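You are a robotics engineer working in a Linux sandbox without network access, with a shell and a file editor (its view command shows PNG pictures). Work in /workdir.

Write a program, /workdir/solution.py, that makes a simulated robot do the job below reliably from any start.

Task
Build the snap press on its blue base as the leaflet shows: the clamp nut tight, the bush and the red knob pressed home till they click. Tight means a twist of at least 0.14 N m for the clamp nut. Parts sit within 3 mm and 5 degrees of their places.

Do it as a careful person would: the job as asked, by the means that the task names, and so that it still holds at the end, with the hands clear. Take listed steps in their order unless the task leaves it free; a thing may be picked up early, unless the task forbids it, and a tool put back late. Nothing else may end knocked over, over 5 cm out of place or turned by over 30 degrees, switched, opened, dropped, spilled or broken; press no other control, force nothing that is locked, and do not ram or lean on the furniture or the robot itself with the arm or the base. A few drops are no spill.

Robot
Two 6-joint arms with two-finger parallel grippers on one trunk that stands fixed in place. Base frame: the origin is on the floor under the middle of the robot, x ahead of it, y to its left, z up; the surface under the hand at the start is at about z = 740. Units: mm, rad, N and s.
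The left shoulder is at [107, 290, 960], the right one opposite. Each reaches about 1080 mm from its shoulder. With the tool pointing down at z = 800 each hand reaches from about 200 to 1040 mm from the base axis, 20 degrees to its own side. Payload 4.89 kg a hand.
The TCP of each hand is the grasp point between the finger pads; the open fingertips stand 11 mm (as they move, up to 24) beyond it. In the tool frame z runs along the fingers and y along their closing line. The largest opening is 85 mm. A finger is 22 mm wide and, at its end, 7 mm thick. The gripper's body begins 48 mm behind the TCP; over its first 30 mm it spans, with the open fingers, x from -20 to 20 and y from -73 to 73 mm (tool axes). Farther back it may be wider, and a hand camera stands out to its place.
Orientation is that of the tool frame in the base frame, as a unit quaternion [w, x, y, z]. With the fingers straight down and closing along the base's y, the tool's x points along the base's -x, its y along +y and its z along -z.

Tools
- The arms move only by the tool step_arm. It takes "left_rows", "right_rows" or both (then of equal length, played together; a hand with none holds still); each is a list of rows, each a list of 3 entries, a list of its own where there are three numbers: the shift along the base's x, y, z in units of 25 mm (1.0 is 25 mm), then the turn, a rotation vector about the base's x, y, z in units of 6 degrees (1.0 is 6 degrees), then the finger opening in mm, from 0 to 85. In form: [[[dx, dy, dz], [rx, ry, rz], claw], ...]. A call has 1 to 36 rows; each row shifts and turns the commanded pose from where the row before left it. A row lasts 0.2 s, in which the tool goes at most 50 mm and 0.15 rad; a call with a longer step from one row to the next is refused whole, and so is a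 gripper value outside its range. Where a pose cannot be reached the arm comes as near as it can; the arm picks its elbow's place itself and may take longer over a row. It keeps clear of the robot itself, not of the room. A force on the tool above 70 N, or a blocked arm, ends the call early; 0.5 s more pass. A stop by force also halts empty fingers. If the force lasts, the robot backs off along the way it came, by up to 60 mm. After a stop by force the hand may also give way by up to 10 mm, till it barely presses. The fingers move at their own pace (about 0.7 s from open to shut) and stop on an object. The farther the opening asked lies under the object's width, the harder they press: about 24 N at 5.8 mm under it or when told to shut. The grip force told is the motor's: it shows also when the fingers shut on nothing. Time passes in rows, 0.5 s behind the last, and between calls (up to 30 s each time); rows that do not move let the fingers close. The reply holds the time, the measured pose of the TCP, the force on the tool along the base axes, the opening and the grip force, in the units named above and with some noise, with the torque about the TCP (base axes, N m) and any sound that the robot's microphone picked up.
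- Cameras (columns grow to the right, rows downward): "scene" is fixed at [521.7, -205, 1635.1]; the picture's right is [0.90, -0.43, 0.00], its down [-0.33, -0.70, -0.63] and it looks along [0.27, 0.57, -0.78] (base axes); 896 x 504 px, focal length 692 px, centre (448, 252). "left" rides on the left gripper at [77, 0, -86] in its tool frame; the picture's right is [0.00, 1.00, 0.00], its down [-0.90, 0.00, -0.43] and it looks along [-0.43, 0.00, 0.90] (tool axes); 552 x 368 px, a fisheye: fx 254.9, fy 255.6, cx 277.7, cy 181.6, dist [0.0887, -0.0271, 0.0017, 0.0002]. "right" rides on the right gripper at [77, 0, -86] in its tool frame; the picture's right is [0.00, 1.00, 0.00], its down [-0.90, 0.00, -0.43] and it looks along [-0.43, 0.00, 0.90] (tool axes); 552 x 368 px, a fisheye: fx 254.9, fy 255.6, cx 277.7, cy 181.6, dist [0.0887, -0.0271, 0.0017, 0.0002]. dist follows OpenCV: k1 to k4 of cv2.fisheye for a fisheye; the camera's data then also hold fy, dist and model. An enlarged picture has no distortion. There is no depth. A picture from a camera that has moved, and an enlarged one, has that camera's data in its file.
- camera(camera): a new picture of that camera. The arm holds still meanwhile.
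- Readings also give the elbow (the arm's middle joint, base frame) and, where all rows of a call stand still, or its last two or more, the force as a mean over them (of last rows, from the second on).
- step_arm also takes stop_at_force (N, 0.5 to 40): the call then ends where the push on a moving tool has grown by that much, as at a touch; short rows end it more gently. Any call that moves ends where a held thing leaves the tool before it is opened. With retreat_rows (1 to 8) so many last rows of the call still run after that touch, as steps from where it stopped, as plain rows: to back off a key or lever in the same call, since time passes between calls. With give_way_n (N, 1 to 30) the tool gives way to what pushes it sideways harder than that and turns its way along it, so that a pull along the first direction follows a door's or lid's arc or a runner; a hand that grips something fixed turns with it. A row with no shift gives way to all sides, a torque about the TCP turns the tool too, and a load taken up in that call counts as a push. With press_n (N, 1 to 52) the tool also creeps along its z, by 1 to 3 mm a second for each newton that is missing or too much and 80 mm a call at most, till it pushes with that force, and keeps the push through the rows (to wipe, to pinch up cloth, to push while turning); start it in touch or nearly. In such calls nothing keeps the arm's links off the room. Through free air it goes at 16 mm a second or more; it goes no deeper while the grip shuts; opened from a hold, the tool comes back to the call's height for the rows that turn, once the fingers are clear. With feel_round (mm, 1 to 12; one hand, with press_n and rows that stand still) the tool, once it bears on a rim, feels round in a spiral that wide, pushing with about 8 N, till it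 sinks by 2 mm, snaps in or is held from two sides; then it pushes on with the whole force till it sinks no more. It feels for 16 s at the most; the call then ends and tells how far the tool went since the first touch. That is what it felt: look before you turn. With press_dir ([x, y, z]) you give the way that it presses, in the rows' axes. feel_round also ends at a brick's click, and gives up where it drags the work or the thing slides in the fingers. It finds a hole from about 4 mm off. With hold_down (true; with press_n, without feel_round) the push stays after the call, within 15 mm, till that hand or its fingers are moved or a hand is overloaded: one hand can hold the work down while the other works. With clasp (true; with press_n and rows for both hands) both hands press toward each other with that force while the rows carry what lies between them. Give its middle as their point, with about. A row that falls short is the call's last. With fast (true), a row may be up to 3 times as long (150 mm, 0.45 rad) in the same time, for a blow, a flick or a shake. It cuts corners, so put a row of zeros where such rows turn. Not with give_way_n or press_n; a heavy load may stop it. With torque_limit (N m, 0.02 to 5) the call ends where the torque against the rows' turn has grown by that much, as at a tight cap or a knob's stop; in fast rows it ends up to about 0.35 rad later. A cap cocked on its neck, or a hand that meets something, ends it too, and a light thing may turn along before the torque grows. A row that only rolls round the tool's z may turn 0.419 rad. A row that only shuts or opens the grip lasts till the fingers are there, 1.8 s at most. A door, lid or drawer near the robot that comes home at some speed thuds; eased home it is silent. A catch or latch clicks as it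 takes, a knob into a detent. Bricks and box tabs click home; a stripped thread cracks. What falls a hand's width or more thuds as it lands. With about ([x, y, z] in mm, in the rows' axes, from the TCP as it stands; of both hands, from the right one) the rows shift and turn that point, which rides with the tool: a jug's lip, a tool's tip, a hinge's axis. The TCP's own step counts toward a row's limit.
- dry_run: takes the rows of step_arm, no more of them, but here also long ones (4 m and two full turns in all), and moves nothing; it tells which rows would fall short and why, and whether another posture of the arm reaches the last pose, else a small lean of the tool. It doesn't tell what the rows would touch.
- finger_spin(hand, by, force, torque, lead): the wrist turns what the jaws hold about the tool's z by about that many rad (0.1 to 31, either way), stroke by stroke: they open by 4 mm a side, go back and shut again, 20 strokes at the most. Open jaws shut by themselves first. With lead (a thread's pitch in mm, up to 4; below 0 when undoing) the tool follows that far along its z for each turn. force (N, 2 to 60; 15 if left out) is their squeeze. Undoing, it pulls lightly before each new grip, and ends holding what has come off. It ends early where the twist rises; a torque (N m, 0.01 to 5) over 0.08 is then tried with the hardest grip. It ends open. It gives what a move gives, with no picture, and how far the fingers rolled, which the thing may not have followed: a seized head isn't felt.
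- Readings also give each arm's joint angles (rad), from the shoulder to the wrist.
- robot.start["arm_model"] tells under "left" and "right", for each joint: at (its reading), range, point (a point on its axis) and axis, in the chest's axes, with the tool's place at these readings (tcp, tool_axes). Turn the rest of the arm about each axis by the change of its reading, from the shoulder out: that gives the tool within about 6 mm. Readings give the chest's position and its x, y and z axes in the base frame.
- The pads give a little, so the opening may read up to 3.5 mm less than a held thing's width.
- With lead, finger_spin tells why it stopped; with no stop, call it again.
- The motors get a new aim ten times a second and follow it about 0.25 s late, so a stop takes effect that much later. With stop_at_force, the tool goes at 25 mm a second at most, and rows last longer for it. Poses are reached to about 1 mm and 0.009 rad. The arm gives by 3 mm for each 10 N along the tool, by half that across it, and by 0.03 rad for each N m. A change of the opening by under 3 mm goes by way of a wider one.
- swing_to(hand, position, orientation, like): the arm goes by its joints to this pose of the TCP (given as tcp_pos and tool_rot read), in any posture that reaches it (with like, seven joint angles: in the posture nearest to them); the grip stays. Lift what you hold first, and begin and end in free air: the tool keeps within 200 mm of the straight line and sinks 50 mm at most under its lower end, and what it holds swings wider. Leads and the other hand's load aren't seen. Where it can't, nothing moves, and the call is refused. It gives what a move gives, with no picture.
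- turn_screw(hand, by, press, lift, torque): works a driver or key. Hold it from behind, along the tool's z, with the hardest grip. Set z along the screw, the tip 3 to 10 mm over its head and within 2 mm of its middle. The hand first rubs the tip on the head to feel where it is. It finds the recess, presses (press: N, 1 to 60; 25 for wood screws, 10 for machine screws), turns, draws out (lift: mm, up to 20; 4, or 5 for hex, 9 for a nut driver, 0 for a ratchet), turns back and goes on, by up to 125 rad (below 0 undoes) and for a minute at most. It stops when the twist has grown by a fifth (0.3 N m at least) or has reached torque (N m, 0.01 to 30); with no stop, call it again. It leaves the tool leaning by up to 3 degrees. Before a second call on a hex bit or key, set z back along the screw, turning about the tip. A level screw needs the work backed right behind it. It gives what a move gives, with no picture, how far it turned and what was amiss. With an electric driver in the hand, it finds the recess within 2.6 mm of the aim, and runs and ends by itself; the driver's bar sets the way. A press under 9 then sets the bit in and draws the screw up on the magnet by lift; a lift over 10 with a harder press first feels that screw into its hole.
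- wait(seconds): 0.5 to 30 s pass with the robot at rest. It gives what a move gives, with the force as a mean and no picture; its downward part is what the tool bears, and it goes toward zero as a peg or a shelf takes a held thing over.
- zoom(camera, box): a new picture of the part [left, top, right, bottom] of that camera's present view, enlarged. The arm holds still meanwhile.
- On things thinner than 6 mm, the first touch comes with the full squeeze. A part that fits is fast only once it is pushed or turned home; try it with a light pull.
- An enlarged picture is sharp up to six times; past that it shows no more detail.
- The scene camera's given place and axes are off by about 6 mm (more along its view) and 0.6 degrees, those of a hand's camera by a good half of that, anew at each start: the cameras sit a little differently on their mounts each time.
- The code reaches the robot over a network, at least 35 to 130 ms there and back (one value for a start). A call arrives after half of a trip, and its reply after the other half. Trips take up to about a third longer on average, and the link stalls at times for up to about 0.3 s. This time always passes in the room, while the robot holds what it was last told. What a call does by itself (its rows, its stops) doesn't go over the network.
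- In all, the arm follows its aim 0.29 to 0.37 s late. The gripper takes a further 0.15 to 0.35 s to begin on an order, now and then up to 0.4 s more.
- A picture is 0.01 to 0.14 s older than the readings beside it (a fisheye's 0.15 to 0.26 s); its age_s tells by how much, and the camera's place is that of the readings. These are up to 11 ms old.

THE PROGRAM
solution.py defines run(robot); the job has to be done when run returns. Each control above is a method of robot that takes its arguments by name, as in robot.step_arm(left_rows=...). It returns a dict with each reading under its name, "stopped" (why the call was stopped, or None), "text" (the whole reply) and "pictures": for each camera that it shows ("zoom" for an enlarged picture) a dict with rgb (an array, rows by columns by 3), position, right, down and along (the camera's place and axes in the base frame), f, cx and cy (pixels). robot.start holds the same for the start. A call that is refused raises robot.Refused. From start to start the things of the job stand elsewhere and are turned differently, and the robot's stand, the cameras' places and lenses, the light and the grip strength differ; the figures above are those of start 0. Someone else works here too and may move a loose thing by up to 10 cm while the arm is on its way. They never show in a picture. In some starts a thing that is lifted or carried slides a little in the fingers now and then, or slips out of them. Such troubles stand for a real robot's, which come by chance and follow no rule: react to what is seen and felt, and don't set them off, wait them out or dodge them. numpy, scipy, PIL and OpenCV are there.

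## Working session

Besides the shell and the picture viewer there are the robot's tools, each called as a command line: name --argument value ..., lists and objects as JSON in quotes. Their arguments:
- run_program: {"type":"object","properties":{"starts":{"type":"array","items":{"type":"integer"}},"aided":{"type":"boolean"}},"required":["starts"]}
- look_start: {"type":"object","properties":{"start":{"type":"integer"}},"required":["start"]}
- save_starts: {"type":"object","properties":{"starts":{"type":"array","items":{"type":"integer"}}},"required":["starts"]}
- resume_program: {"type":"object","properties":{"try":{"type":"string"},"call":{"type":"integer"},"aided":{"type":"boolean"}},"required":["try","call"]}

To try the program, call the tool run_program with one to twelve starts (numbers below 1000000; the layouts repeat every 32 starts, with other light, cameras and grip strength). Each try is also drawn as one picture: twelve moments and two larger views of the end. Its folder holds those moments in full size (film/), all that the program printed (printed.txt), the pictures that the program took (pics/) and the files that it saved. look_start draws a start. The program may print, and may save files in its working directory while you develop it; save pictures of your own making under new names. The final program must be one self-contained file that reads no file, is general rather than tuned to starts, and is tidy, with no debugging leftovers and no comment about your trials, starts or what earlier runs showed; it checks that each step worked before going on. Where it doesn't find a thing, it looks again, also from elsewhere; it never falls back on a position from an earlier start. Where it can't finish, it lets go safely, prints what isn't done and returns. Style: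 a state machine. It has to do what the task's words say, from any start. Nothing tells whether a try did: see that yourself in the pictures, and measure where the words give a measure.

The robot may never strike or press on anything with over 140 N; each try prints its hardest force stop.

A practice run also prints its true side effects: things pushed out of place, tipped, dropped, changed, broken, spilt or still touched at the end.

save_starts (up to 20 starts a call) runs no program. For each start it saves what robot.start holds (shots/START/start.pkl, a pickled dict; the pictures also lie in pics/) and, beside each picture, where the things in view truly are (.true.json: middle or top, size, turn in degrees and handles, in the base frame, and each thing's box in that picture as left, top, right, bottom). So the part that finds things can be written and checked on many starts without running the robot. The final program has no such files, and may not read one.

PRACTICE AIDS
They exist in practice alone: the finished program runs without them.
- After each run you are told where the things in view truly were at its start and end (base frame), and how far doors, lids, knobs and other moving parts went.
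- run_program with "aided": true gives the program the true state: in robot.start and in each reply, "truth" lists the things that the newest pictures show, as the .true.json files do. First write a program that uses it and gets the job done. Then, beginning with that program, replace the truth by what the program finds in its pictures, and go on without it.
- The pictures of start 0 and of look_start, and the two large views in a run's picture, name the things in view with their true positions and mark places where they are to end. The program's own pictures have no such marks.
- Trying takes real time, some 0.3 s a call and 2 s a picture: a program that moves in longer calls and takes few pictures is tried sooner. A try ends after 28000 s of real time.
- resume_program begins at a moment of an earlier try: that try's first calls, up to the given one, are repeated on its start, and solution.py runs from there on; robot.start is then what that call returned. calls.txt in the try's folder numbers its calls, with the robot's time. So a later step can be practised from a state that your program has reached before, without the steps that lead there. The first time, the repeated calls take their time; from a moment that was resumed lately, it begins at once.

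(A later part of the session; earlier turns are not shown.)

```bash
cd /workdir && sed -n 1031,1450p solution.py
```

```text
        blue = view.pick(colour_masks(view, self.table_tone)["blue"], view.project(label)).mean()
        return 1 - blue if over[2] > 0 else blue

    def find_label(self):
        """Looks aslant at the head, as it lies on its side, to tell its top from its bottom."""
        pose = self.room.things[HEAD]
        centre = point(pose, HEAD.middle)
        if self.look_at(centre, 220, face=pose[:3, 2]):
            agrees = self.label_agrees(pose, self.close(centre, HEAD.reach + 14))
            if agrees < 0.5:
                self.room.things[HEAD] = HEAD.upside_down(pose)

    def known(self, wide, colour=None):
        """The pixels that known things account for. On a carrier, another colour is still unexplained."""
        things = {FITTINGS: self.room.things[BASE], **self.room.things}
        return np.any([wide.silhouette(shape, pose, grow=3) for shape, pose in things.items()
                       if shape not in CARRIERS or colour in (None, shape.colour)], 0)

    def forget_gone(self, wide, good, masks):
        """Forgets the loose things whose places are seen to be bare."""
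        for shape, pose in list(self.room.things.items()):
            if shape in self.room.fixed or shape is RAM and BLOCK in self.room.things and pose[2, 2] > 0.9:
                continue
            inside = wide.silhouette(shape, pose)
            plain = inside & good
            for other, place in self.room.without(shape).items():
                if other is not BASE:
                    plain &= ~wide.silhouette(other, place)
            if plain.sum() > 0.8 * inside.sum() > 0 and outline(shape, pose, wide).seen > 0.8:
                if (masks[shape.colour] | masks["glare"])[plain].mean() < (0.04 if shape.colour == "steel" else 0.2):
                    self.forget(shape)

    def forget(self, shape):
        self.room.things.pop(shape, None)
        if shape is BLOCK and RAM not in self.room.fixed:
            self.forget(RAM)

    def table_view(self):
        """A wide picture, its colour masks, and the pixels that show the near part of the table."""
        wide = self.wide()
        ground = wide.ground(wide.grid, self.room.table)
        sight = ground - wide.eye
        good = self.room.on_table(ground, 9) & ~wide.blocked & (length(sight) < 560) & (unit(sight)[..., 2] < -0.55)
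        return wide, colour_masks(wide, self.table_tone), good

    def new_blobs(self, wide, colour, mask):
        return find_blobs(wide, colour, mask & ~self.known(wide, colour), self.room.table + 12)

    def scan(self):
        """Takes a picture, names the things in it that are new or have moved, notes the rest as clutter."""
        room, (wide, masks, good) = self.room, self.table_view()
        self.forget_gone(wide, good, masks)
        for colour in COLOURS:
            for blob in self.new_blobs(wide, colour, masks[colour] & good):
                self.identify(blob, wide)
            if colour == BLOCK.colour and BLOCK in room.things and RAM not in room.things:
                self.find_standing_ram(wide)
        coloured = np.any([mask for colour, mask in masks.items() if colour != "black"], 0)
        rest = morph(coloured & good & ~self.known(wide), cv2.MORPH_OPEN, 5)
        old = wide.project(np.column_stack([room.clutter, np.full(len(room.clutter), room.table + 10)]))
        new = wide.ground(np.argwhere(rest)[:, ::-1], room.table + 10)[:, :2]
        room.clutter = np.vstack([room.clutter[~(wide.shows(old) & wide.pick(good, old))],
                                  np.unique(np.round(new / 6) * 6, axis=0)])
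        return wide

    def identify(self, blob, wide):
        room = self.room
        doubt = {shape: self.ratings[shape] if shape in room.things else NAMED for shape in LOOSE
                 if shape.colour == blob.colour and shape not in room.fixed and blob.could_be(shape)}
        shapes = [shape for shape in doubt if doubt[shape] < CERTAIN]
        if not shapes:
            return
        view = self.close(blob.middle, 1.2 * max(shape.reach for shape in shapes) + 14)
        rating, pose, shape = best([(*self.recognise(shape, self.restings(shape, blob, wide), blob, wide, view), shape)
                                    for shape in shapes])[0]
        if rating > doubt[shape]:
            room.things[shape], self.ratings[shape] = pose, rating

    def hunt(self, shape):
        """Looks for a part at any tilt and height; a find has to hold from two more sides.

        Over the blue base, the head shows by its pale label.
        """
        wide, masks, good = self.table_view()
        blobs = self.new_blobs(wide, shape.colour, masks[shape.colour] & good)
        if shape is HEAD:
            blobs += self.new_blobs(wide, "steel", masks["steel"] & wide.silhouette(BASE, self.room.things[BASE], 15))
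        twists, fits = freedoms(4 * np.eye(3), 0.1 * np.eye(3)), []
        for blob in [blob for blob in blobs if blob.could_be(shape)][:3]:
            view = self.close(blob.middle, 1.7 * shape.reach + 20)
            fits.append(self.recognise(shape, self.leanings(shape, blob, wide), blob, wide, view, twists))
        for rating, pose in best(fits, 2):
            if rating > RECOGNISED and shape not in self.room.things:
                self.room.things[shape] = pose
                self.ratings[shape], self.room.things[shape] = self.measure(shape, pose, np.arange(-9, 10, 3))
                if self.ratings[shape] < NAMED:
                    self.forget(shape)

    def find_standing_ram(self, wide):
        guess = frame(point(self.room.things[BLOCK], RAM_AT))
        if not wide.shows(wide.project(apply(guess, ring(14, COLLAR_TOP)))).all():
            return
        view = self.close(point(guess, RAM.middle + 15 * Z), 50)
        pose = refine(RAM, slide(RAM, guess, view, 7)[1], [view], freedoms([X, Y], [0.02 * X, 0.02 * Y]), pivot=20 * Z)
        if support(RAM, pose, view) > RECOGNISED:
            self.room.things[RAM], self.ratings[RAM] = pose, CERTAIN

    def confirm(self, shape):
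        """Fits a loose part anew from where the camera is; tells whether it is still there."""
        guess = self.room.things[shape]
        view = self.close(point(guess, shape.middle), shape.reach + 14)
        turns = [0] if shape.is_round and abs(guess[2, 2]) > 0.97 else np.arange(-12, 13, 1.5) * DEG
        pivot = point(guess, shape.middle)
        tries = [slide(shape, nudged(guess, pivot, np.r_[0, 0, 0, turn * Z]), view, 8) for turn in turns]
        poses = [refine(shape, pose, [view], loose_twists(shape, pose)) for _, pose in best(tries, 5)]
        rating, pose = best([(support(shape, pose, view), pose) for pose in poses])[0]
        if rating > RECOGNISED:
            self.room.things[shape], self.ratings[shape] = pose, max(rating, CERTAIN)
        return rating > RECOGNISED

    def check_hold(self):
        """Finds how the held part sits in the fingers now, searching wider if it has slid far."""
        fits = [self.fit_held(9)]
        if fits[0][0] < CLEAR:
            fits.append(self.fit_held(24))
        rating, pose = best(fits)[0]
        if rating > FAINT:
            self.arm.in_hand = inverse(self.arm.pose) @ pose

    def fit_held(self, spread):
        """The rating and pose of the held part, if it has slid by no more than spread.

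        One picture tells depth poorly, so the part is taken to have slid straight down at most,
        unless a swing, or a shift in any direction between the pads, fits clearly better.
        """
        arm = self.arm
        shape, tool, guess = arm.held, arm.pose, arm.part
        pad = np.array([0, 0, np.mean(shape.band)])
        pad[0] = point(inverse(guess), point(tool, (0, 0, fingertip(arm.width) - 8)))[0] * (not shape.is_round)
        view = self.close(point(guess, shape.middle), shape.reach + spread + 5)
        view.things = {}
        closing = tool[:3, 1]
        level = unit(np.cross(closing, Z))
        up = np.cross(level, closing)
        across = np.cross(closing, guess[:3, 2])

        def swung(axis, most, step):
            return [nudged(guess, point(guess, pad), np.r_[0, 0, 0, angle * DEG * axis])
                    for angle in np.arange(-most, most + 1, step)]

        swings = swung(closing, 30, 2 if shape.reach > 45 else 5)
        models = [([guess], [up], [], 0.0), (swings, [up], [0.1 * closing], 0.05),
                  (swings, [up, level], [0.1 * closing], 0.11)]
        if shape is RAM:  # its narrow collar may also sit askew on the pads
            models.append((swung(across, 9, 1.5), [up], [0.1 * across], 0.05))
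        fits = []
        for starts, ways, turns, doubt in models:
            twists = freedoms([0.15 * closing] + [2 * way for way in ways], turns)
            for _, start in [(0, guess)] + best([slide(shape, start, view, spread, ways) for start in starts], 2):
                pose = refine(shape, start, [view], twists, pad)
                slid, tipped = point(pose, pad) - point(guess, pad), angle_between(pose[:3, 2], guess[:3, 2])
                change = 0.004 * length(slid) + 0.02 * min(abs(slid @ level), 5) + 0.1 * tipped
                fits.append((support(shape, pose, view) - doubt - change, pose))
        rating, pose = best(fits)[0]
        return rating, pose

    def measure(self, shape, guess, heights=(0,)):
        """Fits a part on the press from two sides, at some heights over its guessed pose; gives rating and pose."""
        views, centre = [], point(guess, shape.middle + np.mean(heights) * Z)
        yaw = yaw_and_lean(self.arm.command[:3, :3])[0]
        for turn in (0, -math.copysign(1.7, yaw)):
            if self.look_at(centre, 190, yaw + turn):
                views.append(self.close(centre, shape.reach + np.ptp(heights) / 2 + 12))
        if not views:
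            raise Setback("the press cannot be looked at")
        twists = freedoms([3 * X, 3 * Y, 3 * Z], [0.03 * X, 0.03 * Y] + [0.03 * Z] * (not shape.is_round))
        tries = [slide(shape, moved(guess, height * Z), views[0], 3) for height in heights]
        poses = [refine(shape, pose, views, twists) for pose in [guess] + [pose for _, pose in best(tries, 3)]]
        rating, pose = best([(np.mean([support(shape, pose, view) for view in views]), pose) for pose in poses])[0]
        return rating, pose

    def find_base(self):
        """Tries the large blue patches, whole and with whatever narrow touches them taken off."""
        wide, height = self.overviews[-1], self.room.table + PLATE_TOP
        ground = wide.ground(wide.grid, height)
        blue = binary_fill_holes(colour_masks(wide, self.table_tone)["blue"] & self.room.on_table(ground, 15))
        broad = morph(blue, cv2.MORPH_OPEN, int(54 * wide.scale(ground[tuple(wide.size[::-1] // 2)])))
        twists, fits = freedoms([4 * X, 4 * Y, 2 * Z], [0.1 * Z]), [(0.0, None)]
        for blob in find_blobs(wide, "blue", blue, height)[:2] + find_blobs(wide, "blue", broad, height)[:2]:
            if best(fits)[0][0] < NAMED:
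                view = self.close(blob.middle, 125)
                fits.append(self.recognise(BASE, self.restings(BASE, blob, wide), blob, wide, view, twists))
        rating, pose = best(fits)[0]
        if rating < FAINT:
            raise Setback("the base is not to be seen")
        self.room.things[BASE] = pose

    def calibrate(self):
        """Finds the camera's true mount and the base's true pose from views all round the base."""
        room, views = self.room, []
        stances = [(0, 0, 0), (0, 25, 0), (60, 0, 0), (110, 0, 22), (130, 0, 0), (0, -22, 0),
                   (-60, 0, 0), (-90, 0, 30), (-140, 0, 0)]
        target = point(room.things[BASE], 25 * Z)
        for yaw, *lean in stances:
            axes = tool_axes(yaw * DEG, np.array(lean) * DEG)
            if self.visit(np.array([self.viewpoint(target, distance, axes) for distance in (260, 300)])):
                views.append(self.close(target, 105))
        marks = np.array([*[screw.mean(0) for screw in SCREWS], (*PIN_AT, PIN_TOP), (*COLUMN_AT, STUD_TOP)])
        for spread in (12, 2, 1):
            base, sightings = room.things[BASE], []
            for view in views:
                view.pose = view.carrier @ self.mount
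                pose = refine(BASE, slide(BASE, base, view, spread)[1], [view],
                              freedoms([3 * X, 3 * Y, 3 * Z], [0.005 * X, 0.005 * Y, 0.02 * Z]),
                              windows=np.linspace(1 + spread / 8, 0.6, 5))
                if support(BASE, pose, view) > 0.35:
                    sightings.append((view, view.project(apply(pose, marks))))
            if len(sightings) < 4:
                raise Setback("the base is not seen clearly enough")
            self.mount, room.things[BASE] = adjust_mount(self.mount, base, marks, sightings)
        room.table = room.things[BASE][2, 3]
        for view in self.overviews:
            view.pose = view.carrier @ self.mount
        self.map_bounds()


def adjust_mount(mount, base, marks, sightings):
    """The camera mount and base pose with which marks on the base fall where they were seen."""
    def unpack(x):
        return mount @ frame(x[:3], rotation(x[3:6] / 200)), moved(base, x[6:9]) @ spin(x[9] / 100)

    def misses(x):
        new_mount, new_base = unpack(x)
        for view, _ in sightings:
            view.pose = view.carrier @ new_mount
        return np.concatenate([0.05 * x] + [(view.project(apply(new_base, marks)) - pixels).ravel()
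                                            for view, pixels in sightings])

    fit = least_squares(misses, np.zeros(10), loss="soft_l1", f_scale=0.7)
    return unpack(fit.x)


# --------------------------------------------------------------------------- choosing grips

MOST_LEAN = 62 * DEG
HEAD_GRIPS = {-16.0: 0.0, 8.0: 1.0, -38.0: 1.0, 34.0: 2.5}  # places along the head, and their costs
CANTS = np.array([0, 5, -5, 10, -10, 16, -16]) * DEG       # how far the fingers may tip the head as they shut


def grips(shape):
    """Tool poses in a part's frame whose pads close on its band, with their costs."""
    tip, (_, links) = fingertip(shape.width), hand_balls(shape.width)
    band = np.linspace(*shape.band, 15)[:, None] * Z
    choices = [(pitch, depth, side, 0, 0.06 * abs(side)) for pitch in np.arange(-170, 181, 10) * DEG
               for depth in (-3, 0.8, 2, 3.2, 4.5, 6, 8, 11) for side in (0, -3.5, 3.5, -6, 6, -8.5, 8.5)]
    if not shape.is_round:
        choices = [(*choice[:3], *place) for choice in choices if not choice[2] for place in HEAD_GRIPS.items()]
    pitch, depth, side, along, costs = np.array(choices).T
    pitched = frame(band.mean(0), rotation(pitch[:, None] * Y) @ DOWN)
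    tools = pitched @ frame(-np.outer(side, X) - np.outer(tip - depth, Z))
    on_pad = apply(inverse(tools), band)
    touching = ((np.abs(on_pad[..., 0]) < 10.3) & (on_pad[..., 2] < tip - 0.3)).mean(1)
    tools = moved(tools, np.outer(along, X))
    free = (shape.distance(apply(tools, links[:, :3])) - links[:, 3]).min(1) > 1
    usable = free & (touching * np.ptp(shape.band) > 4.3)
    return tools[usable], (costs + 4 * (1 - touching) + np.exp(-depth / 4))[usable]


def endwise_grips(shape):
    """Tool poses in a part's frame that close on its top and its bottom, with their costs."""
    depths = np.array([7, 3, -1]) if shape.is_round else np.array([-6, -9])  # of the fingertips, past its axis
    axes = np.column_stack([np.cross(Z, -X), Z, -X])
    tools = frame(shape.middle + np.outer(fingertip(shape.height) - depths, X), axes)
    costs = np.exp((depths.min() - depths) / 4)
    if shape.is_round:
        return tools, costs
    return np.concatenate([spin(side * math.pi / 2) @ tools for side in (1, -1)]), np.tile(costs, 2)


def alike(shape, pose):
    """The poses in which a part, or its grip, is the same as in the given one."""
    if shape.is_round and abs(pose[2, 2]) < 0.98:
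        pose = pose @ spin(heading(pose[2, :2]))
    poses = pose @ spin(circle(24 if shape.is_round else 1))
    if shape.reversible and pose[2, 2] < 0.5:
        poses = np.concatenate([poses, shape.upside_down(poses)])
    return poses


def stance_costs(room, shape, tools, width, play, headroom, most_lean=MOST_LEAN):
    """The cost of taking or leaving a part with each of these tool poses; infinite where it cannot be done."""
    flat = tools.reshape(-1, 4, 4)
    lean = angle_between(flat[:, :3, 2], -Z)
    shut, ajar = (np.vstack(hand_balls(opening)) for opening in (width, width + play))
    checks = [(shut, 0), (ajar, 0), (ajar, 20), (ajar, headroom)]
    left = np.flatnonzero(lean < most_lean + 0.01)
    for balls, height in checks[:2] + checks[3:]:
        left = left[room.allows(moved(flat[left], height * Z), balls, spare=5)]
    gaps, clutter = np.min([room.tool_gaps(moved(flat[left], height * Z), balls, room.without(shape))
                            for balls, height in checks[:3]], 0)
    costs = np.full(len(flat), math.inf)
    costs[left] = np.where(gaps > 0, (lean[left] / (30 * DEG)) ** 2 + 1.5 * np.exp(-gaps.clip(0) / 5)
                           + 5 * np.exp(-clutter.clip(-3) / 3) + 0.1 * arm_posture(flat[left])[1] ** 2, math.inf)
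    return costs.reshape(tools.shape[:-2])


@dataclass
class Move:
    """A part taken with one tool pose and brought to a goal: its seat, or a spot on the table."""
    width: float
    play: float
    tool: np.ndarray
    in_hand: np.ndarray
    goal: np.ndarray
    to_seat: bool


class Planner:
    """Chooses how to take one part from where it lies or, once it is held, where to leave it."""

    def __init__(self, room, shape, arm, play=PLAY, endwise=False):
        self.room, self.shape, self.play = room, shape, play
        if arm.held:
            self.width, self.pose, self.grips = arm.width, arm.part, inverse(arm.in_hand)[None]
            self.tools, self.costs = arm.command[None, None], np.zeros((1, 1))
            return
        self.width, self.pose = shape.height if endwise else shape.width, room.things[shape]
        self.grips, costs = endwise_grips(shape) if endwise else grips(shape)
        poses = alike(shape, self.pose)
        if not shape.is_round:
            self.grips = np.concatenate([self.grips, self.grips @ spin(math.pi)])
            costs = np.tile(costs, 2) + 25 * np.abs(CANTS)[:, None]
            twists = [np.r_[abs(cant) * shape.width / 2 * Z, cant * self.pose[:3, 0]] for cant in CANTS]
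            poses = np.array([nudged(self.pose, point(self.pose, shape.middle), twist) for twist in twists])
        self.tools = poses[:, None] @ self.grips
        likeness = np.sum(self.tools[..., :3, :3] * arm.command[:3, :3], (-1, -2))
        turning = np.arccos(np.clip((likeness - 1) / 2, -1, 1))
        self.costs = stance_costs(room, shape, self.tools, self.width, play, 45) + costs + 0.25 * np.sqrt(turning)

    def to(self, goals, headroom, most_lean, to_seat):
        """The cheapest move to one of the goals, or None."""
        costs = self.costs[:1] if to_seat and not self.shape.is_round else self.costs
        usable = np.flatnonzero(np.isfinite(costs.min(0)))
        if not len(usable):
            return None
        leaving = stance_costs(self.room, self.shape, goals[:, None] @ self.grips[usable],
                               self.width, PLAY, headroom, most_lean)
        totals = costs[:, usable].min(0) + 1.3 * leaving.min(0)
        if not np.isfinite(totals).any():
            return None
        k = np.argmin(totals)
        tool = self.tools[np.argmin(costs[:, usable[k]]), usable[k]]
        goal = goals[np.argmin(leaving[:, k])]
        return Move(self.width, self.play, tool, inverse(self.grips[usable[k]]), goal, to_seat)

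    def steepest_grip(self, poses, tilt):
        """For poses in which the part lies: the least angle to its axis of a tool that can take it there."""
        tools = grips(self.shape)[0]
        tools = np.concatenate([tools, tools @ spin(math.pi)])
        angles = np.round(angle_between(tools[:, :3, 2], -Z) / DEG)
        steep = angles < tilt - 30
        costs = stance_costs(self.room, self.shape, poses[:, None] @ tools[steep], self.shape.width, PLAY, 45)
        return np.where(np.isfinite(costs), angles[steep], tilt).min(1)

    def table_poses(self):
        """Groups of poses on free spots: the most upright first, and of lying ones those best righted later."""
        shape, room = self.shape, self.room
        spots = room.free_spots(shape, self.pose[:3, 3])[:13:4]
        for tilt in sorted(shape.rests + shape.tips) if spots else ():
            groups = np.array([[shape.resting(spot, room.table, yaw, tilt, hinge)
                                for yaw in circle(12) for hinge in shape.hinges(tilt)] for spot in spots])
            if tilt > 60:
                poses = np.concatenate(groups)
                angles = self.steepest_grip(poses, tilt)
                groups = [poses[angles == angle] for angle in np.unique(angles)]
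            for poses in groups:
                yield np.concatenate([poses, poses @ spin(math.pi)]) if tilt and shape.is_round else poses

    def to_table(self):
        """A move to a free spot, on which the part ends as nearly upright as can be, or None."""
        moves = (self.to(poses, 30, MOST_LEAN, False) for poses in self.table_poses())
        return next(filter(None, moves), None)


# --------------------------------------------------------------------------- the job

NUT_PITCH, NUT_SNUG, NUT_TIGHT = 1.25, 0.2, 0.3  # mm, N m, N m
HOVER = 22.0  # how far over its way in a carried part is looked at
PUSHES = (5, 6, 8, 11, 16, 24)
PECKS = [(0, 0)] * 4 + [(r * math.cos(a), r * math.sin(a)) for r in (0.9, 1.7) for a in circle(5) * 2 + r]
TRIES_EACH_STEP = 16
SURVEY = [(-150, -140), (70, -140), (70, 150), (-150, 140)]
WIDER_SURVEY = [(0, 0), (-120, 0), (110, 0), (0, 200), (0, -200), (-300, 150), (-300, -100), (-100, -330), (120, -330)]


@dataclass
class Step:
    """One of the leaflet's steps. Heights are those of the part over its seat."""
    shape: Shape
    onto: Shape
    seat: tuple       # in the frame of what it goes onto
    clear: float      # the height from which it is let down
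    caught: float     # the height under which it is guided, and may be let go
    lean: float       # degrees that the tool may lean
    pecks: int = 0    # light tries before the hand feels round for the way in
    clicks: int = 0   # snap fits that hold once the step is done
    aside: float = 2.6  # how far off the seat's axis the part may be seen


HEAD_FOOT = PLATE_TOP + SPACER.height
STEPS = [
    Step(DIE, BASE, (*PIN_AT, PLATE_TOP), clear=PIN_TOP - PLATE_TOP, caught=3, lean=50, pecks=1),
    Step(SPACER, BASE, (*COLUMN_AT, PLATE_TOP), clear=STUD_TOP - PLATE_TOP, caught=30, lean=50, pecks=1),
    Step(HEAD, BASE, (COLUMN_AT[0] - SQUARE_AT[0], 0, HEAD_FOOT), clear=STUD_TOP - HEAD_FOOT, caught=4, lean=40),
    Step(NUT, BASE, (*COLUMN_AT, HEAD_FOOT + HEAD.height), clear=13.5, caught=9.8, lean=40, pecks=1),
    Step(BUSH, HEAD, (*BORE_AT, HEAD.height - FLANGE_FOOT), clear=FLANGE_FOOT, caught=12, lean=30, pecks=2, clicks=1),
    Step(SPRING, BUSH, (0, 0, BUSH.height), clear=0, caught=2.5, lean=50, pecks=len(PECKS), clicks=1, aside=1.9),
    Step(RAM, BUSH, (0, 0, BUSH.height + SPRING.height - COLLAR_FOOT), clear=COLLAR_FOOT, caught=25, lean=60,
         pecks=3, clicks=1),
    Step(KNOB, RAM, (0, 0, COLLAR_TOP), clear=RAM.height - COLLAR_TOP, caught=9, lean=40, pecks=len(PECKS), clicks=2)]
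```

```bash
cd /workdir && sed -n 1451,1875p solution.py
```

```text
class GiveUp(Exception):
    """The job cannot be finished."""


class Job:
    """The state machine: each state is a method that returns the next one."""

    def __init__(self, robot):
        self.robot = robot
        self.room = Room()
        self.arm = Arm(robot, self.room)
        self.eye = Eye(robot, self.arm, self.room)
        self.mapped = False
        self.done = 0          # steps finished
        self.tries = 0         # setbacks and detours since the job last got further than before
        self.furthest = 0
        self.wanted = None     # the part to be moved next
        self.last_seen = None
        self.move = None
        self.on_press = False  # the step's part was left over its seat and is still to be checked
        self.nut_tight = False

    @property
    def step(self):
        return STEPS[self.done]

    def seat(self, step):
        things = self.room.things
        return frame(point(things[step.onto], step.seat), things[BASE if step.onto is BASE else HEAD][:3, :3])

    def run(self):
        state = self.park_right_arm
        while state:
            try:
                state = state()
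            except (Setback, self.robot.Refused) as trouble:
                print(f"setback: {trouble}")
                state = self.after_setback(state)
            except GiveUp as trouble:
                print(f"giving up: {trouble}")
                state = self.give_up
        for step in STEPS[self.done:]:
            print(f"not done: the {step.shape.name}")
        if self.done == len(STEPS):
            print("the press is built")

    def after_setback(self, state):
        self.tries += 1
        if state == self.withdraw:
            return None
        if state == self.give_up:
            return self.withdraw
        return self.recover if self.tries <= TRIES_EACH_STEP else self.give_up

    # ---- getting to know the room

    def park_right_arm(self):
        shift = (np.array([400, -300, 1120]) - self.arm.reply["right_tcp_pos"]) / 25 / 14
        self.arm.note(self.robot.step_arm(right_rows=[[list(shift), [0, 0, 0], WIDE]] * 14))
        return self.map_room

    def map_room(self):
        """Finds the table's bounds and the base from high up; each new try looks from elsewhere."""
        self.eye.overviews = []
        aside = 45 * ((self.tries + 1) % 3 - 1)
        for ahead in (450, 680 + aside):
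            self.arm.go(frame([ahead, 290 - abs(aside), 1090], tool_axes(aside * DEG / 3)), still=2)
            self.eye.overviews.append(self.eye.wide())
        self.eye.map_bounds()
        self.eye.find_base()
        self.eye.calibrate()
        return self.survey

    def survey(self):
        """Finds the parts round the base."""
        for offset in SURVEY:
            if self.eye.look_at(self.room.things[BASE][:3, 3] + (*offset, 0), 290, yaw=0):
                self.eye.overviews.append(self.eye.scan())
        self.eye.map_bounds()
        self.mapped, self.tries = True, 0
        return self.choose

    # ---- fetching a part

    def choose(self):
        """Takes up the step's part, unless another one lies in its way on the base."""
        if self.done == len(STEPS):
            return self.withdraw
        if self.tries > TRIES_EACH_STEP:
            raise GiveUp(f"the {self.step.shape.name} took too many tries")
        self.arm.opening = WIDE
        base, in_the_way = inverse(self.room.things[BASE]), []
        for shape, pose in self.room.things.items():
            x, y, z = point(base @ pose, shape.middle)
            if shape not in (*self.room.fixed, self.step.shape, BLOCK) and abs(x) < 85 and abs(y) < 45:
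                in_the_way += [shape] * bool(HEAD not in self.room.fixed or z > HEAD_FOOT)
        self.wanted = (in_the_way + [self.step.shape])[0]
        return self.approach if self.wanted in self.room.things else self.search

    def search(self):
        """Looks round, nearest first where the part was last seen; then again from two other sides."""
        middle = self.room.things[BASE][:3, 3]
        places = [middle + (*offset, 0) for offset in SURVEY + WIDER_SURVEY]
        if self.last_seen is not None:
            last = np.array([*self.last_seen[:2], self.room.table])
            places = [last] + sorted(places, key=lambda place: length(place - last))
        if self.wanted is RAM and BLOCK in self.room.things:
            places.insert(0, point(self.room.things[BLOCK], (*RAM_AT[:2], 40)))
        for yaw in (0, -1.6, 1.6):
            for place in places:
                if self.eye.look_at(place, 290, yaw):
                    self.eye.scan()
                    if yaw and self.wanted not in self.room.things:
                        self.eye.hunt(self.wanted)
                if self.wanted in self.room.things:
                    return self.choose
        raise GiveUp(f"the {self.wanted.name} is nowhere to be seen")

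    def plan(self):
        """The best move for the wanted part: to its seat or else to the table, with ever tighter grips."""
        shape, step = self.wanted, self.step
        ways = [(PLAY, False), (LEAST_PLAY, False)] + [(PLAY, True), (LEAST_PLAY, True)] * (shape is not RAM)
        for play, endwise in ways:
            planner, move = Planner(self.room, shape, self.arm, play, endwise), None
            if shape is step.shape and not endwise:
                move = planner.to(alike(shape, self.seat(step)), step.clear + HOVER, step.lean * DEG, True)
            move = move or planner.to_table()
            if move:
                return move
        return None

    def make_room(self):
        """Takes up the nearest neighbour of a part that the fingers cannot get at, or else looks at them anew."""
        room, shape = self.room, self.wanted
        self.tries += 1
        body = apply(room.things[shape], shape.points)
        gaps = {other: room.gaps(body, 0, {other: pose}) for other, pose in room.without(shape).items()
                if other not in (*room.fixed, BLOCK)}
        neighbours = [other for other in sorted(gaps, key=gaps.get) if gaps[other] < 40]
        for self.wanted in neighbours:
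            if self.tries <= TRIES_EACH_STEP and self.plan():
                return self.approach
        for other in neighbours:
            self.eye.forget(other)
        raise Setback(f"there is no room to grip the {shape.name}")

    def approach(self):
        """Goes over the part and looks again from there, till the view bears the plan out."""
        arm, eye, shape = self.arm, self.eye, self.wanted
        if shape is HEAD and abs(self.room.things[HEAD][2, 2]) < 0.3:
            eye.find_label()
        self.move = self.plan()
        for _ in range(4):
            self.last_seen = point(self.room.things[shape], shape.middle)
            hovers = self.move and moved(self.move.tool, np.outer([45, 60, 80, 105, 135], Z))
            if not (self.move and eye.visit(hovers)) and not eye.look_at(self.last_seen, 200):
                raise Setback(f"the {shape.name} cannot be reached")
            if not eye.confirm(shape):
                eye.forget(shape)
            eye.scan()
            if shape not in self.room.things:
                self.tries += 1
                return self.choose
            self.move = self.plan()
            if self.move is None:
                return self.make_room
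            turn = length(rotvec(self.move.tool[:3, :3] @ arm.command[:3, :3].T))
            if turn < 0.3 and length((self.move.tool - arm.command)[:2, 3]) < 15:
                return self.pick
        raise Setback(f"the {shape.name} is not where it seemed")

    def pick(self):
        """Feels its way down round the part, shuts the fingers, checks their gap and lifts."""
        arm, move, shape = self.arm, self.move, self.wanted
        arm.width, arm.opening = move.width, move.width + move.play
        over = arm.command[2, 3] - move.tool[2, 3]
        arm.go(moved(move.tool, over * Z))
        arm.settle(moved(move.tool, max(over - 10, 35) * Z), counted=(1, 1, 0))
        if arm.lower_to(move.tool[2, 3], force=4, pace=4) and arm.pose[2, 3] > move.tool[2, 3] + 2:
            raise Setback(f"something is in the way of the fingers at the {shape.name}")
        arm.settle(move.tool)
        arm.set_fingers(0)
        if not arm.gripping:
            raise Setback(f"the fingers missed the {shape.name}")
        aside = point(inverse(arm.pose), move.tool[:3, 3]) * (1, 0, 1)
        arm.held, arm.in_hand = shape, moved(move.in_hand, aside)
        del self.room.things[shape]
        arm.lift_clear()
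        return self.fit if move.to_seat else self.set_down

    # ---- bringing it to its place

    def tool_for(self, goal):
        """The tool pose that brings the held part to a goal; a round part need not turn about its axis."""
        part = self.arm.part
        if self.arm.held.is_round:
            swing = np.cross(part[:3, 2], goal[:3, 2])
            goal = frame(goal[:3, 3], rotation(unit(swing) * angle_between(part[:3, 2], goal[:3, 2])) @ part[:3, :3])
        return goal @ inverse(self.arm.in_hand)

    def release(self):
        arm, shape = self.arm, self.arm.held
        self.room.things[shape] = arm.part
        self.last_seen = point(arm.part, shape.middle)
        arm.let_go(arm.width + PLAY)
        if abs(arm.command[2, 1]) > 0.4:  # the part leans on the lower finger, and is eased off it
            arm.play(moved(arm.command, np.outer(np.arange(-4, -33, -4), arm.command[:3, 2])))
        arm.rise(45)

    def set_down(self):
        """Leaves the held part on the table, to be gripped anew, and looks how it has come to lie."""
        arm, goal, shape = self.arm, self.move.goal, self.arm.held
        arm.travel(moved(goal, 25 * Z) @ inverse(arm.in_hand), still=1)
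        self.eye.check_hold()
        tool = self.tool_for(goal)
        if not self.room.allows(tool, np.vstack(hand_balls(arm.width))):
            tool = moved(arm.command, -25 * Z)
        arm.go(moved(tool, 12 * Z))
        arm.lower_to(tool[2, 3] - 4, pace=1.5)
        self.release()
        self.tries += 1
        if self.eye.look_at(self.last_seen, 220):
            self.eye.forget(shape)
            self.eye.scan()
        return self.choose

    def fit(self):
        """Lines the part up over its seat and lets it down; where it catches, tries round about."""
        arm, step, goal = self.arm, self.step, self.move.goal
        up, mouth = goal[:3, 2], (*SQUARE_AT, 0) if step.shape is HEAD else (0, 0, 0)
        arm.travel(moved(goal, (step.clear + HOVER) * up) @ inverse(arm.in_hand), still=1)
        self.on_press = True
        trim, start = np.zeros(3), step.clear + 5  # trim offsets the joints' friction on the way down
        for attempt, peck in enumerate(PECKS[:step.pecks + 4]):
            self.eye.check_hold()
            askew = length(np.cross(up, point(arm.part, mouth) - point(goal, mouth))) > 3.5
            if askew and self.height() < step.clear + 8:
                arm.go(moved(arm.command, (step.clear + 10 - self.height()) * up), still=1)
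                self.eye.check_hold()
                start = step.clear + 5
            tool, at = moved(self.tool_for(goal), (*peck, 0)), point(arm.in_hand, mouth)
            ends = moved(tool, np.outer([0, step.clear + 12], up))
            if not self.room.allows(ends, hand_balls(arm.width)[1]).all():
                raise Setback(f"the {step.shape.name} has swung too far in the fingers")
            for height in (start,) if attempt else (start + 3, start):
                arm.go(moved(tool, height * up + trim), still=1)
                if not attempt:
                    trim -= 0.8 * np.cross(up, np.cross(point(arm.pose, at) - point(tool, at), up))
            arm.go(moved(tool, (start - 1.5) * up + trim))
            arm.probe(-(start + 1.5) * up, force=5, pace=2)
            miss = np.cross(up, np.cross(point(arm.pose, at) - point(tool, at), up))
            trim -= 0.8 * miss
            if self.height() > step.caught and attempt >= step.pecks:
                arm.feel_down(8, 3 + attempt - step.pecks)
            if self.height() <= step.caught and (step.clear or length(miss) < 0.7 or attempt > 2):
                self.release()
                return self.check
            start = max(self.height(), 0) + 6
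            arm.go(moved(arm.command, 8 * up), still=1)
        raise Setback(f"the {step.shape.name} does not go in")

    def height(self):
        return self.arm.part[2, 3] - self.move.goal[2, 3]

    # ---- making it fast, and checking it

    def examine(self, step, heights=(0,)):
        """Measures a step's part on the press; gives its height over its seat, or None if it is not in line."""
        seat = self.seat(step)
        self.arm.opening = WIDE
        rating, pose = self.eye.measure(step.shape, seat, heights)
        if rating < (RECOGNISED if step.shape.colour == "steel" else CLEAR):
            self.eye.forget(step.shape)
            return None
        self.room.things[step.shape] = pose
        *aside, height = point(inverse(seat), pose[:3, 3])
        in_line = math.hypot(*aside) < step.aside and angle_between(pose[:3, 2], seat[:3, 2]) < 4.5 * DEG
        return height if in_line else None

    def check(self):
        """A step is done once its part is seen on its seat, and is tight or has clicked where it has to."""
        step = self.step
        height = self.examine(step, np.arange(-18 * (step.shape is RAM), step.caught + 3, 1.5))
        if height is not None and height < step.caught + 3:
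            if step.shape is NUT and not (self.nut_tight and height < 2.5):
                return self.tighten
            if self.arm.clicks < step.clicks:
                return self.press_home
            if abs(height) < 3.3:
                return self.accept
        self.on_press = False
        raise Setback(f"the {step.shape.name} is not on its seat")

    def accept(self):
        self.room.fixed.add(self.step.shape)
        if self.step.shape is NUT:
            rating, pose = self.eye.measure(HEAD, self.room.things[HEAD])
            if rating > RECOGNISED:
                self.room.things[HEAD] = pose
        self.done, self.last_seen, self.on_press = self.done + 1, None, False
        if self.done > self.furthest:
            self.furthest, self.tries = self.done, 0
        return self.choose

    def stand_over(self, place, opening):
        """Brings the upright tool's fingertips to a place over the press."""
        arm = self.arm
        arm.opening = opening
        tools = np.array([frame(place + fingertip(opening) * Z, tool_axes(yaw)) for yaw in (0, 1, -1, 2, -2)])
        tool = tools[np.argmax(self.room.allows(tools, hand_balls(opening)[1], spare=5))]
        arm.travel(tool)
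        arm.settle(tool, counted=(1, 1, 0))
        return tool

    def spin_nut(self, by, torque):
        """Turns the nut on; tells whether the twist rose to the torque."""
        self.arm.note(self.robot.finger_spin(hand="left", by=by, force=15, torque=torque, lead=NUT_PITCH))
        self.arm.command = self.arm.pose
        return "rose to the torque" in self.arm.reply["text"]

    def tighten(self):
        """Runs the nut down its thread till the twist rises, then turns it on to the final torque."""
        arm, self.nut_tight = self.arm, False
        foot = np.array([*self.seat(self.step)[:2, 3], self.room.things[NUT][2, 3]])
        tool = self.stand_over(foot + (NUT.height + 14) * Z, NUT.width + PLAY)
        grip = frame(foot + (3.5 + fingertip(NUT.width)) * Z, tool[:3, :3])
        if arm.lower_to(grip[2, 3], force=4, pace=3):
            raise Setback("the fingers do not get round the clamp nut")
        arm.settle(grip)
        if not any(self.spin_nut(16, NUT_SNUG) for _ in range(3)):
            raise Setback("the clamp nut does not tighten")
        self.spin_nut(1.5, NUT_TIGHT)
        self.nut_tight, self.tries = True, self.tries + 1
        arm.rise(45)
        return self.check

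    def press_home(self):
        """Pushes on the topmost part, gently at first, till all snap fits under it have clicked."""
        arm, step = self.arm, self.step
        top = point(self.room.things[step.shape], step.shape.height * Z)
        tool = self.stand_over(top + 12 * Z, 0)
        for force in PUSHES:
            arm.probe(-(step.caught + 25) * Z, force=force, pace=1.5)
            arm.go(tool)
            if arm.clicks >= step.clicks:
                return self.check
        raise Setback(f"the {step.shape.name} does not click home")

    # ---- when something has gone wrong

    def free_hand(self):
        """Opens an empty hand and lifts it; a part that it has lost is to be looked for below."""
        arm = self.arm
        if arm.held:
            self.last_seen = point(arm.part, arm.held.middle)
        arm.let_go(min(max(arm.gap, arm.opening) + LEAST_PLAY, WIDE))
        arm.rise(45)

    def put_aside(self):
        """Plans where the held part can be set down; tells whether there is such a place."""
        arm = self.arm
        arm.lift_clear()
        self.on_press = False
        self.eye.check_hold()
        self.move = Planner(self.room, arm.held, arm).to_table()
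        return self.move is not None

    def recover(self):
        arm = self.arm
        if not self.mapped:
            return self.map_room
        if arm.held and arm.gripping:
            if not self.put_aside():
                raise GiveUp(f"there is no place for the {arm.held.name}")
            return self.set_down
        if arm.held and arm.still_pinches():
            return self.follow_slip
        self.free_hand()
        return self.check if self.on_press else self.review

    def follow_slip(self):
        """The part hangs by a thinner place: it is set back if it is over its old spot, else carried on."""
        arm, move = self.arm, self.move
        arm.width = arm.gap
        if length((arm.pose - move.tool)[:2, 3]) > 10:
            self.eye.check_hold()
            return self.fit if move.to_seat else self.set_down
        arm.lower_to(move.tool[2, 3], pace=2)
        self.free_hand()
        return self.choose

    def review(self):
        """Takes back the last step if its part has been knocked off its seat."""
        if self.done and STEPS[self.done - 1].shape in (DIE, SPRING, RAM):
            last = STEPS[self.done - 1]
            height = self.examine(last)
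            if height is None or abs(height) > 3.3:
                self.room.fixed.discard(last.shape)
                self.done -= 1
                return self.review
        return self.choose

    def give_up(self):
        """Leaves whatever is held on the table."""
        arm = self.arm
        if arm.held and arm.gripping and self.put_aside():
            self.set_down()
        return self.withdraw

    def withdraw(self):
        """Takes the open hand clear of the press."""
        arm = self.arm
        if arm.held and arm.gripping:
            arm.lower_to(self.room.table)
        self.free_hand()
        arm.opening = WIDE
        if self.mapped:
            arm.travel(frame([self.room.things[BASE][0, 3] - 180, 280, 1060], tool_axes(0)))
        return None


def run(robot):
    Job(robot).run()
```

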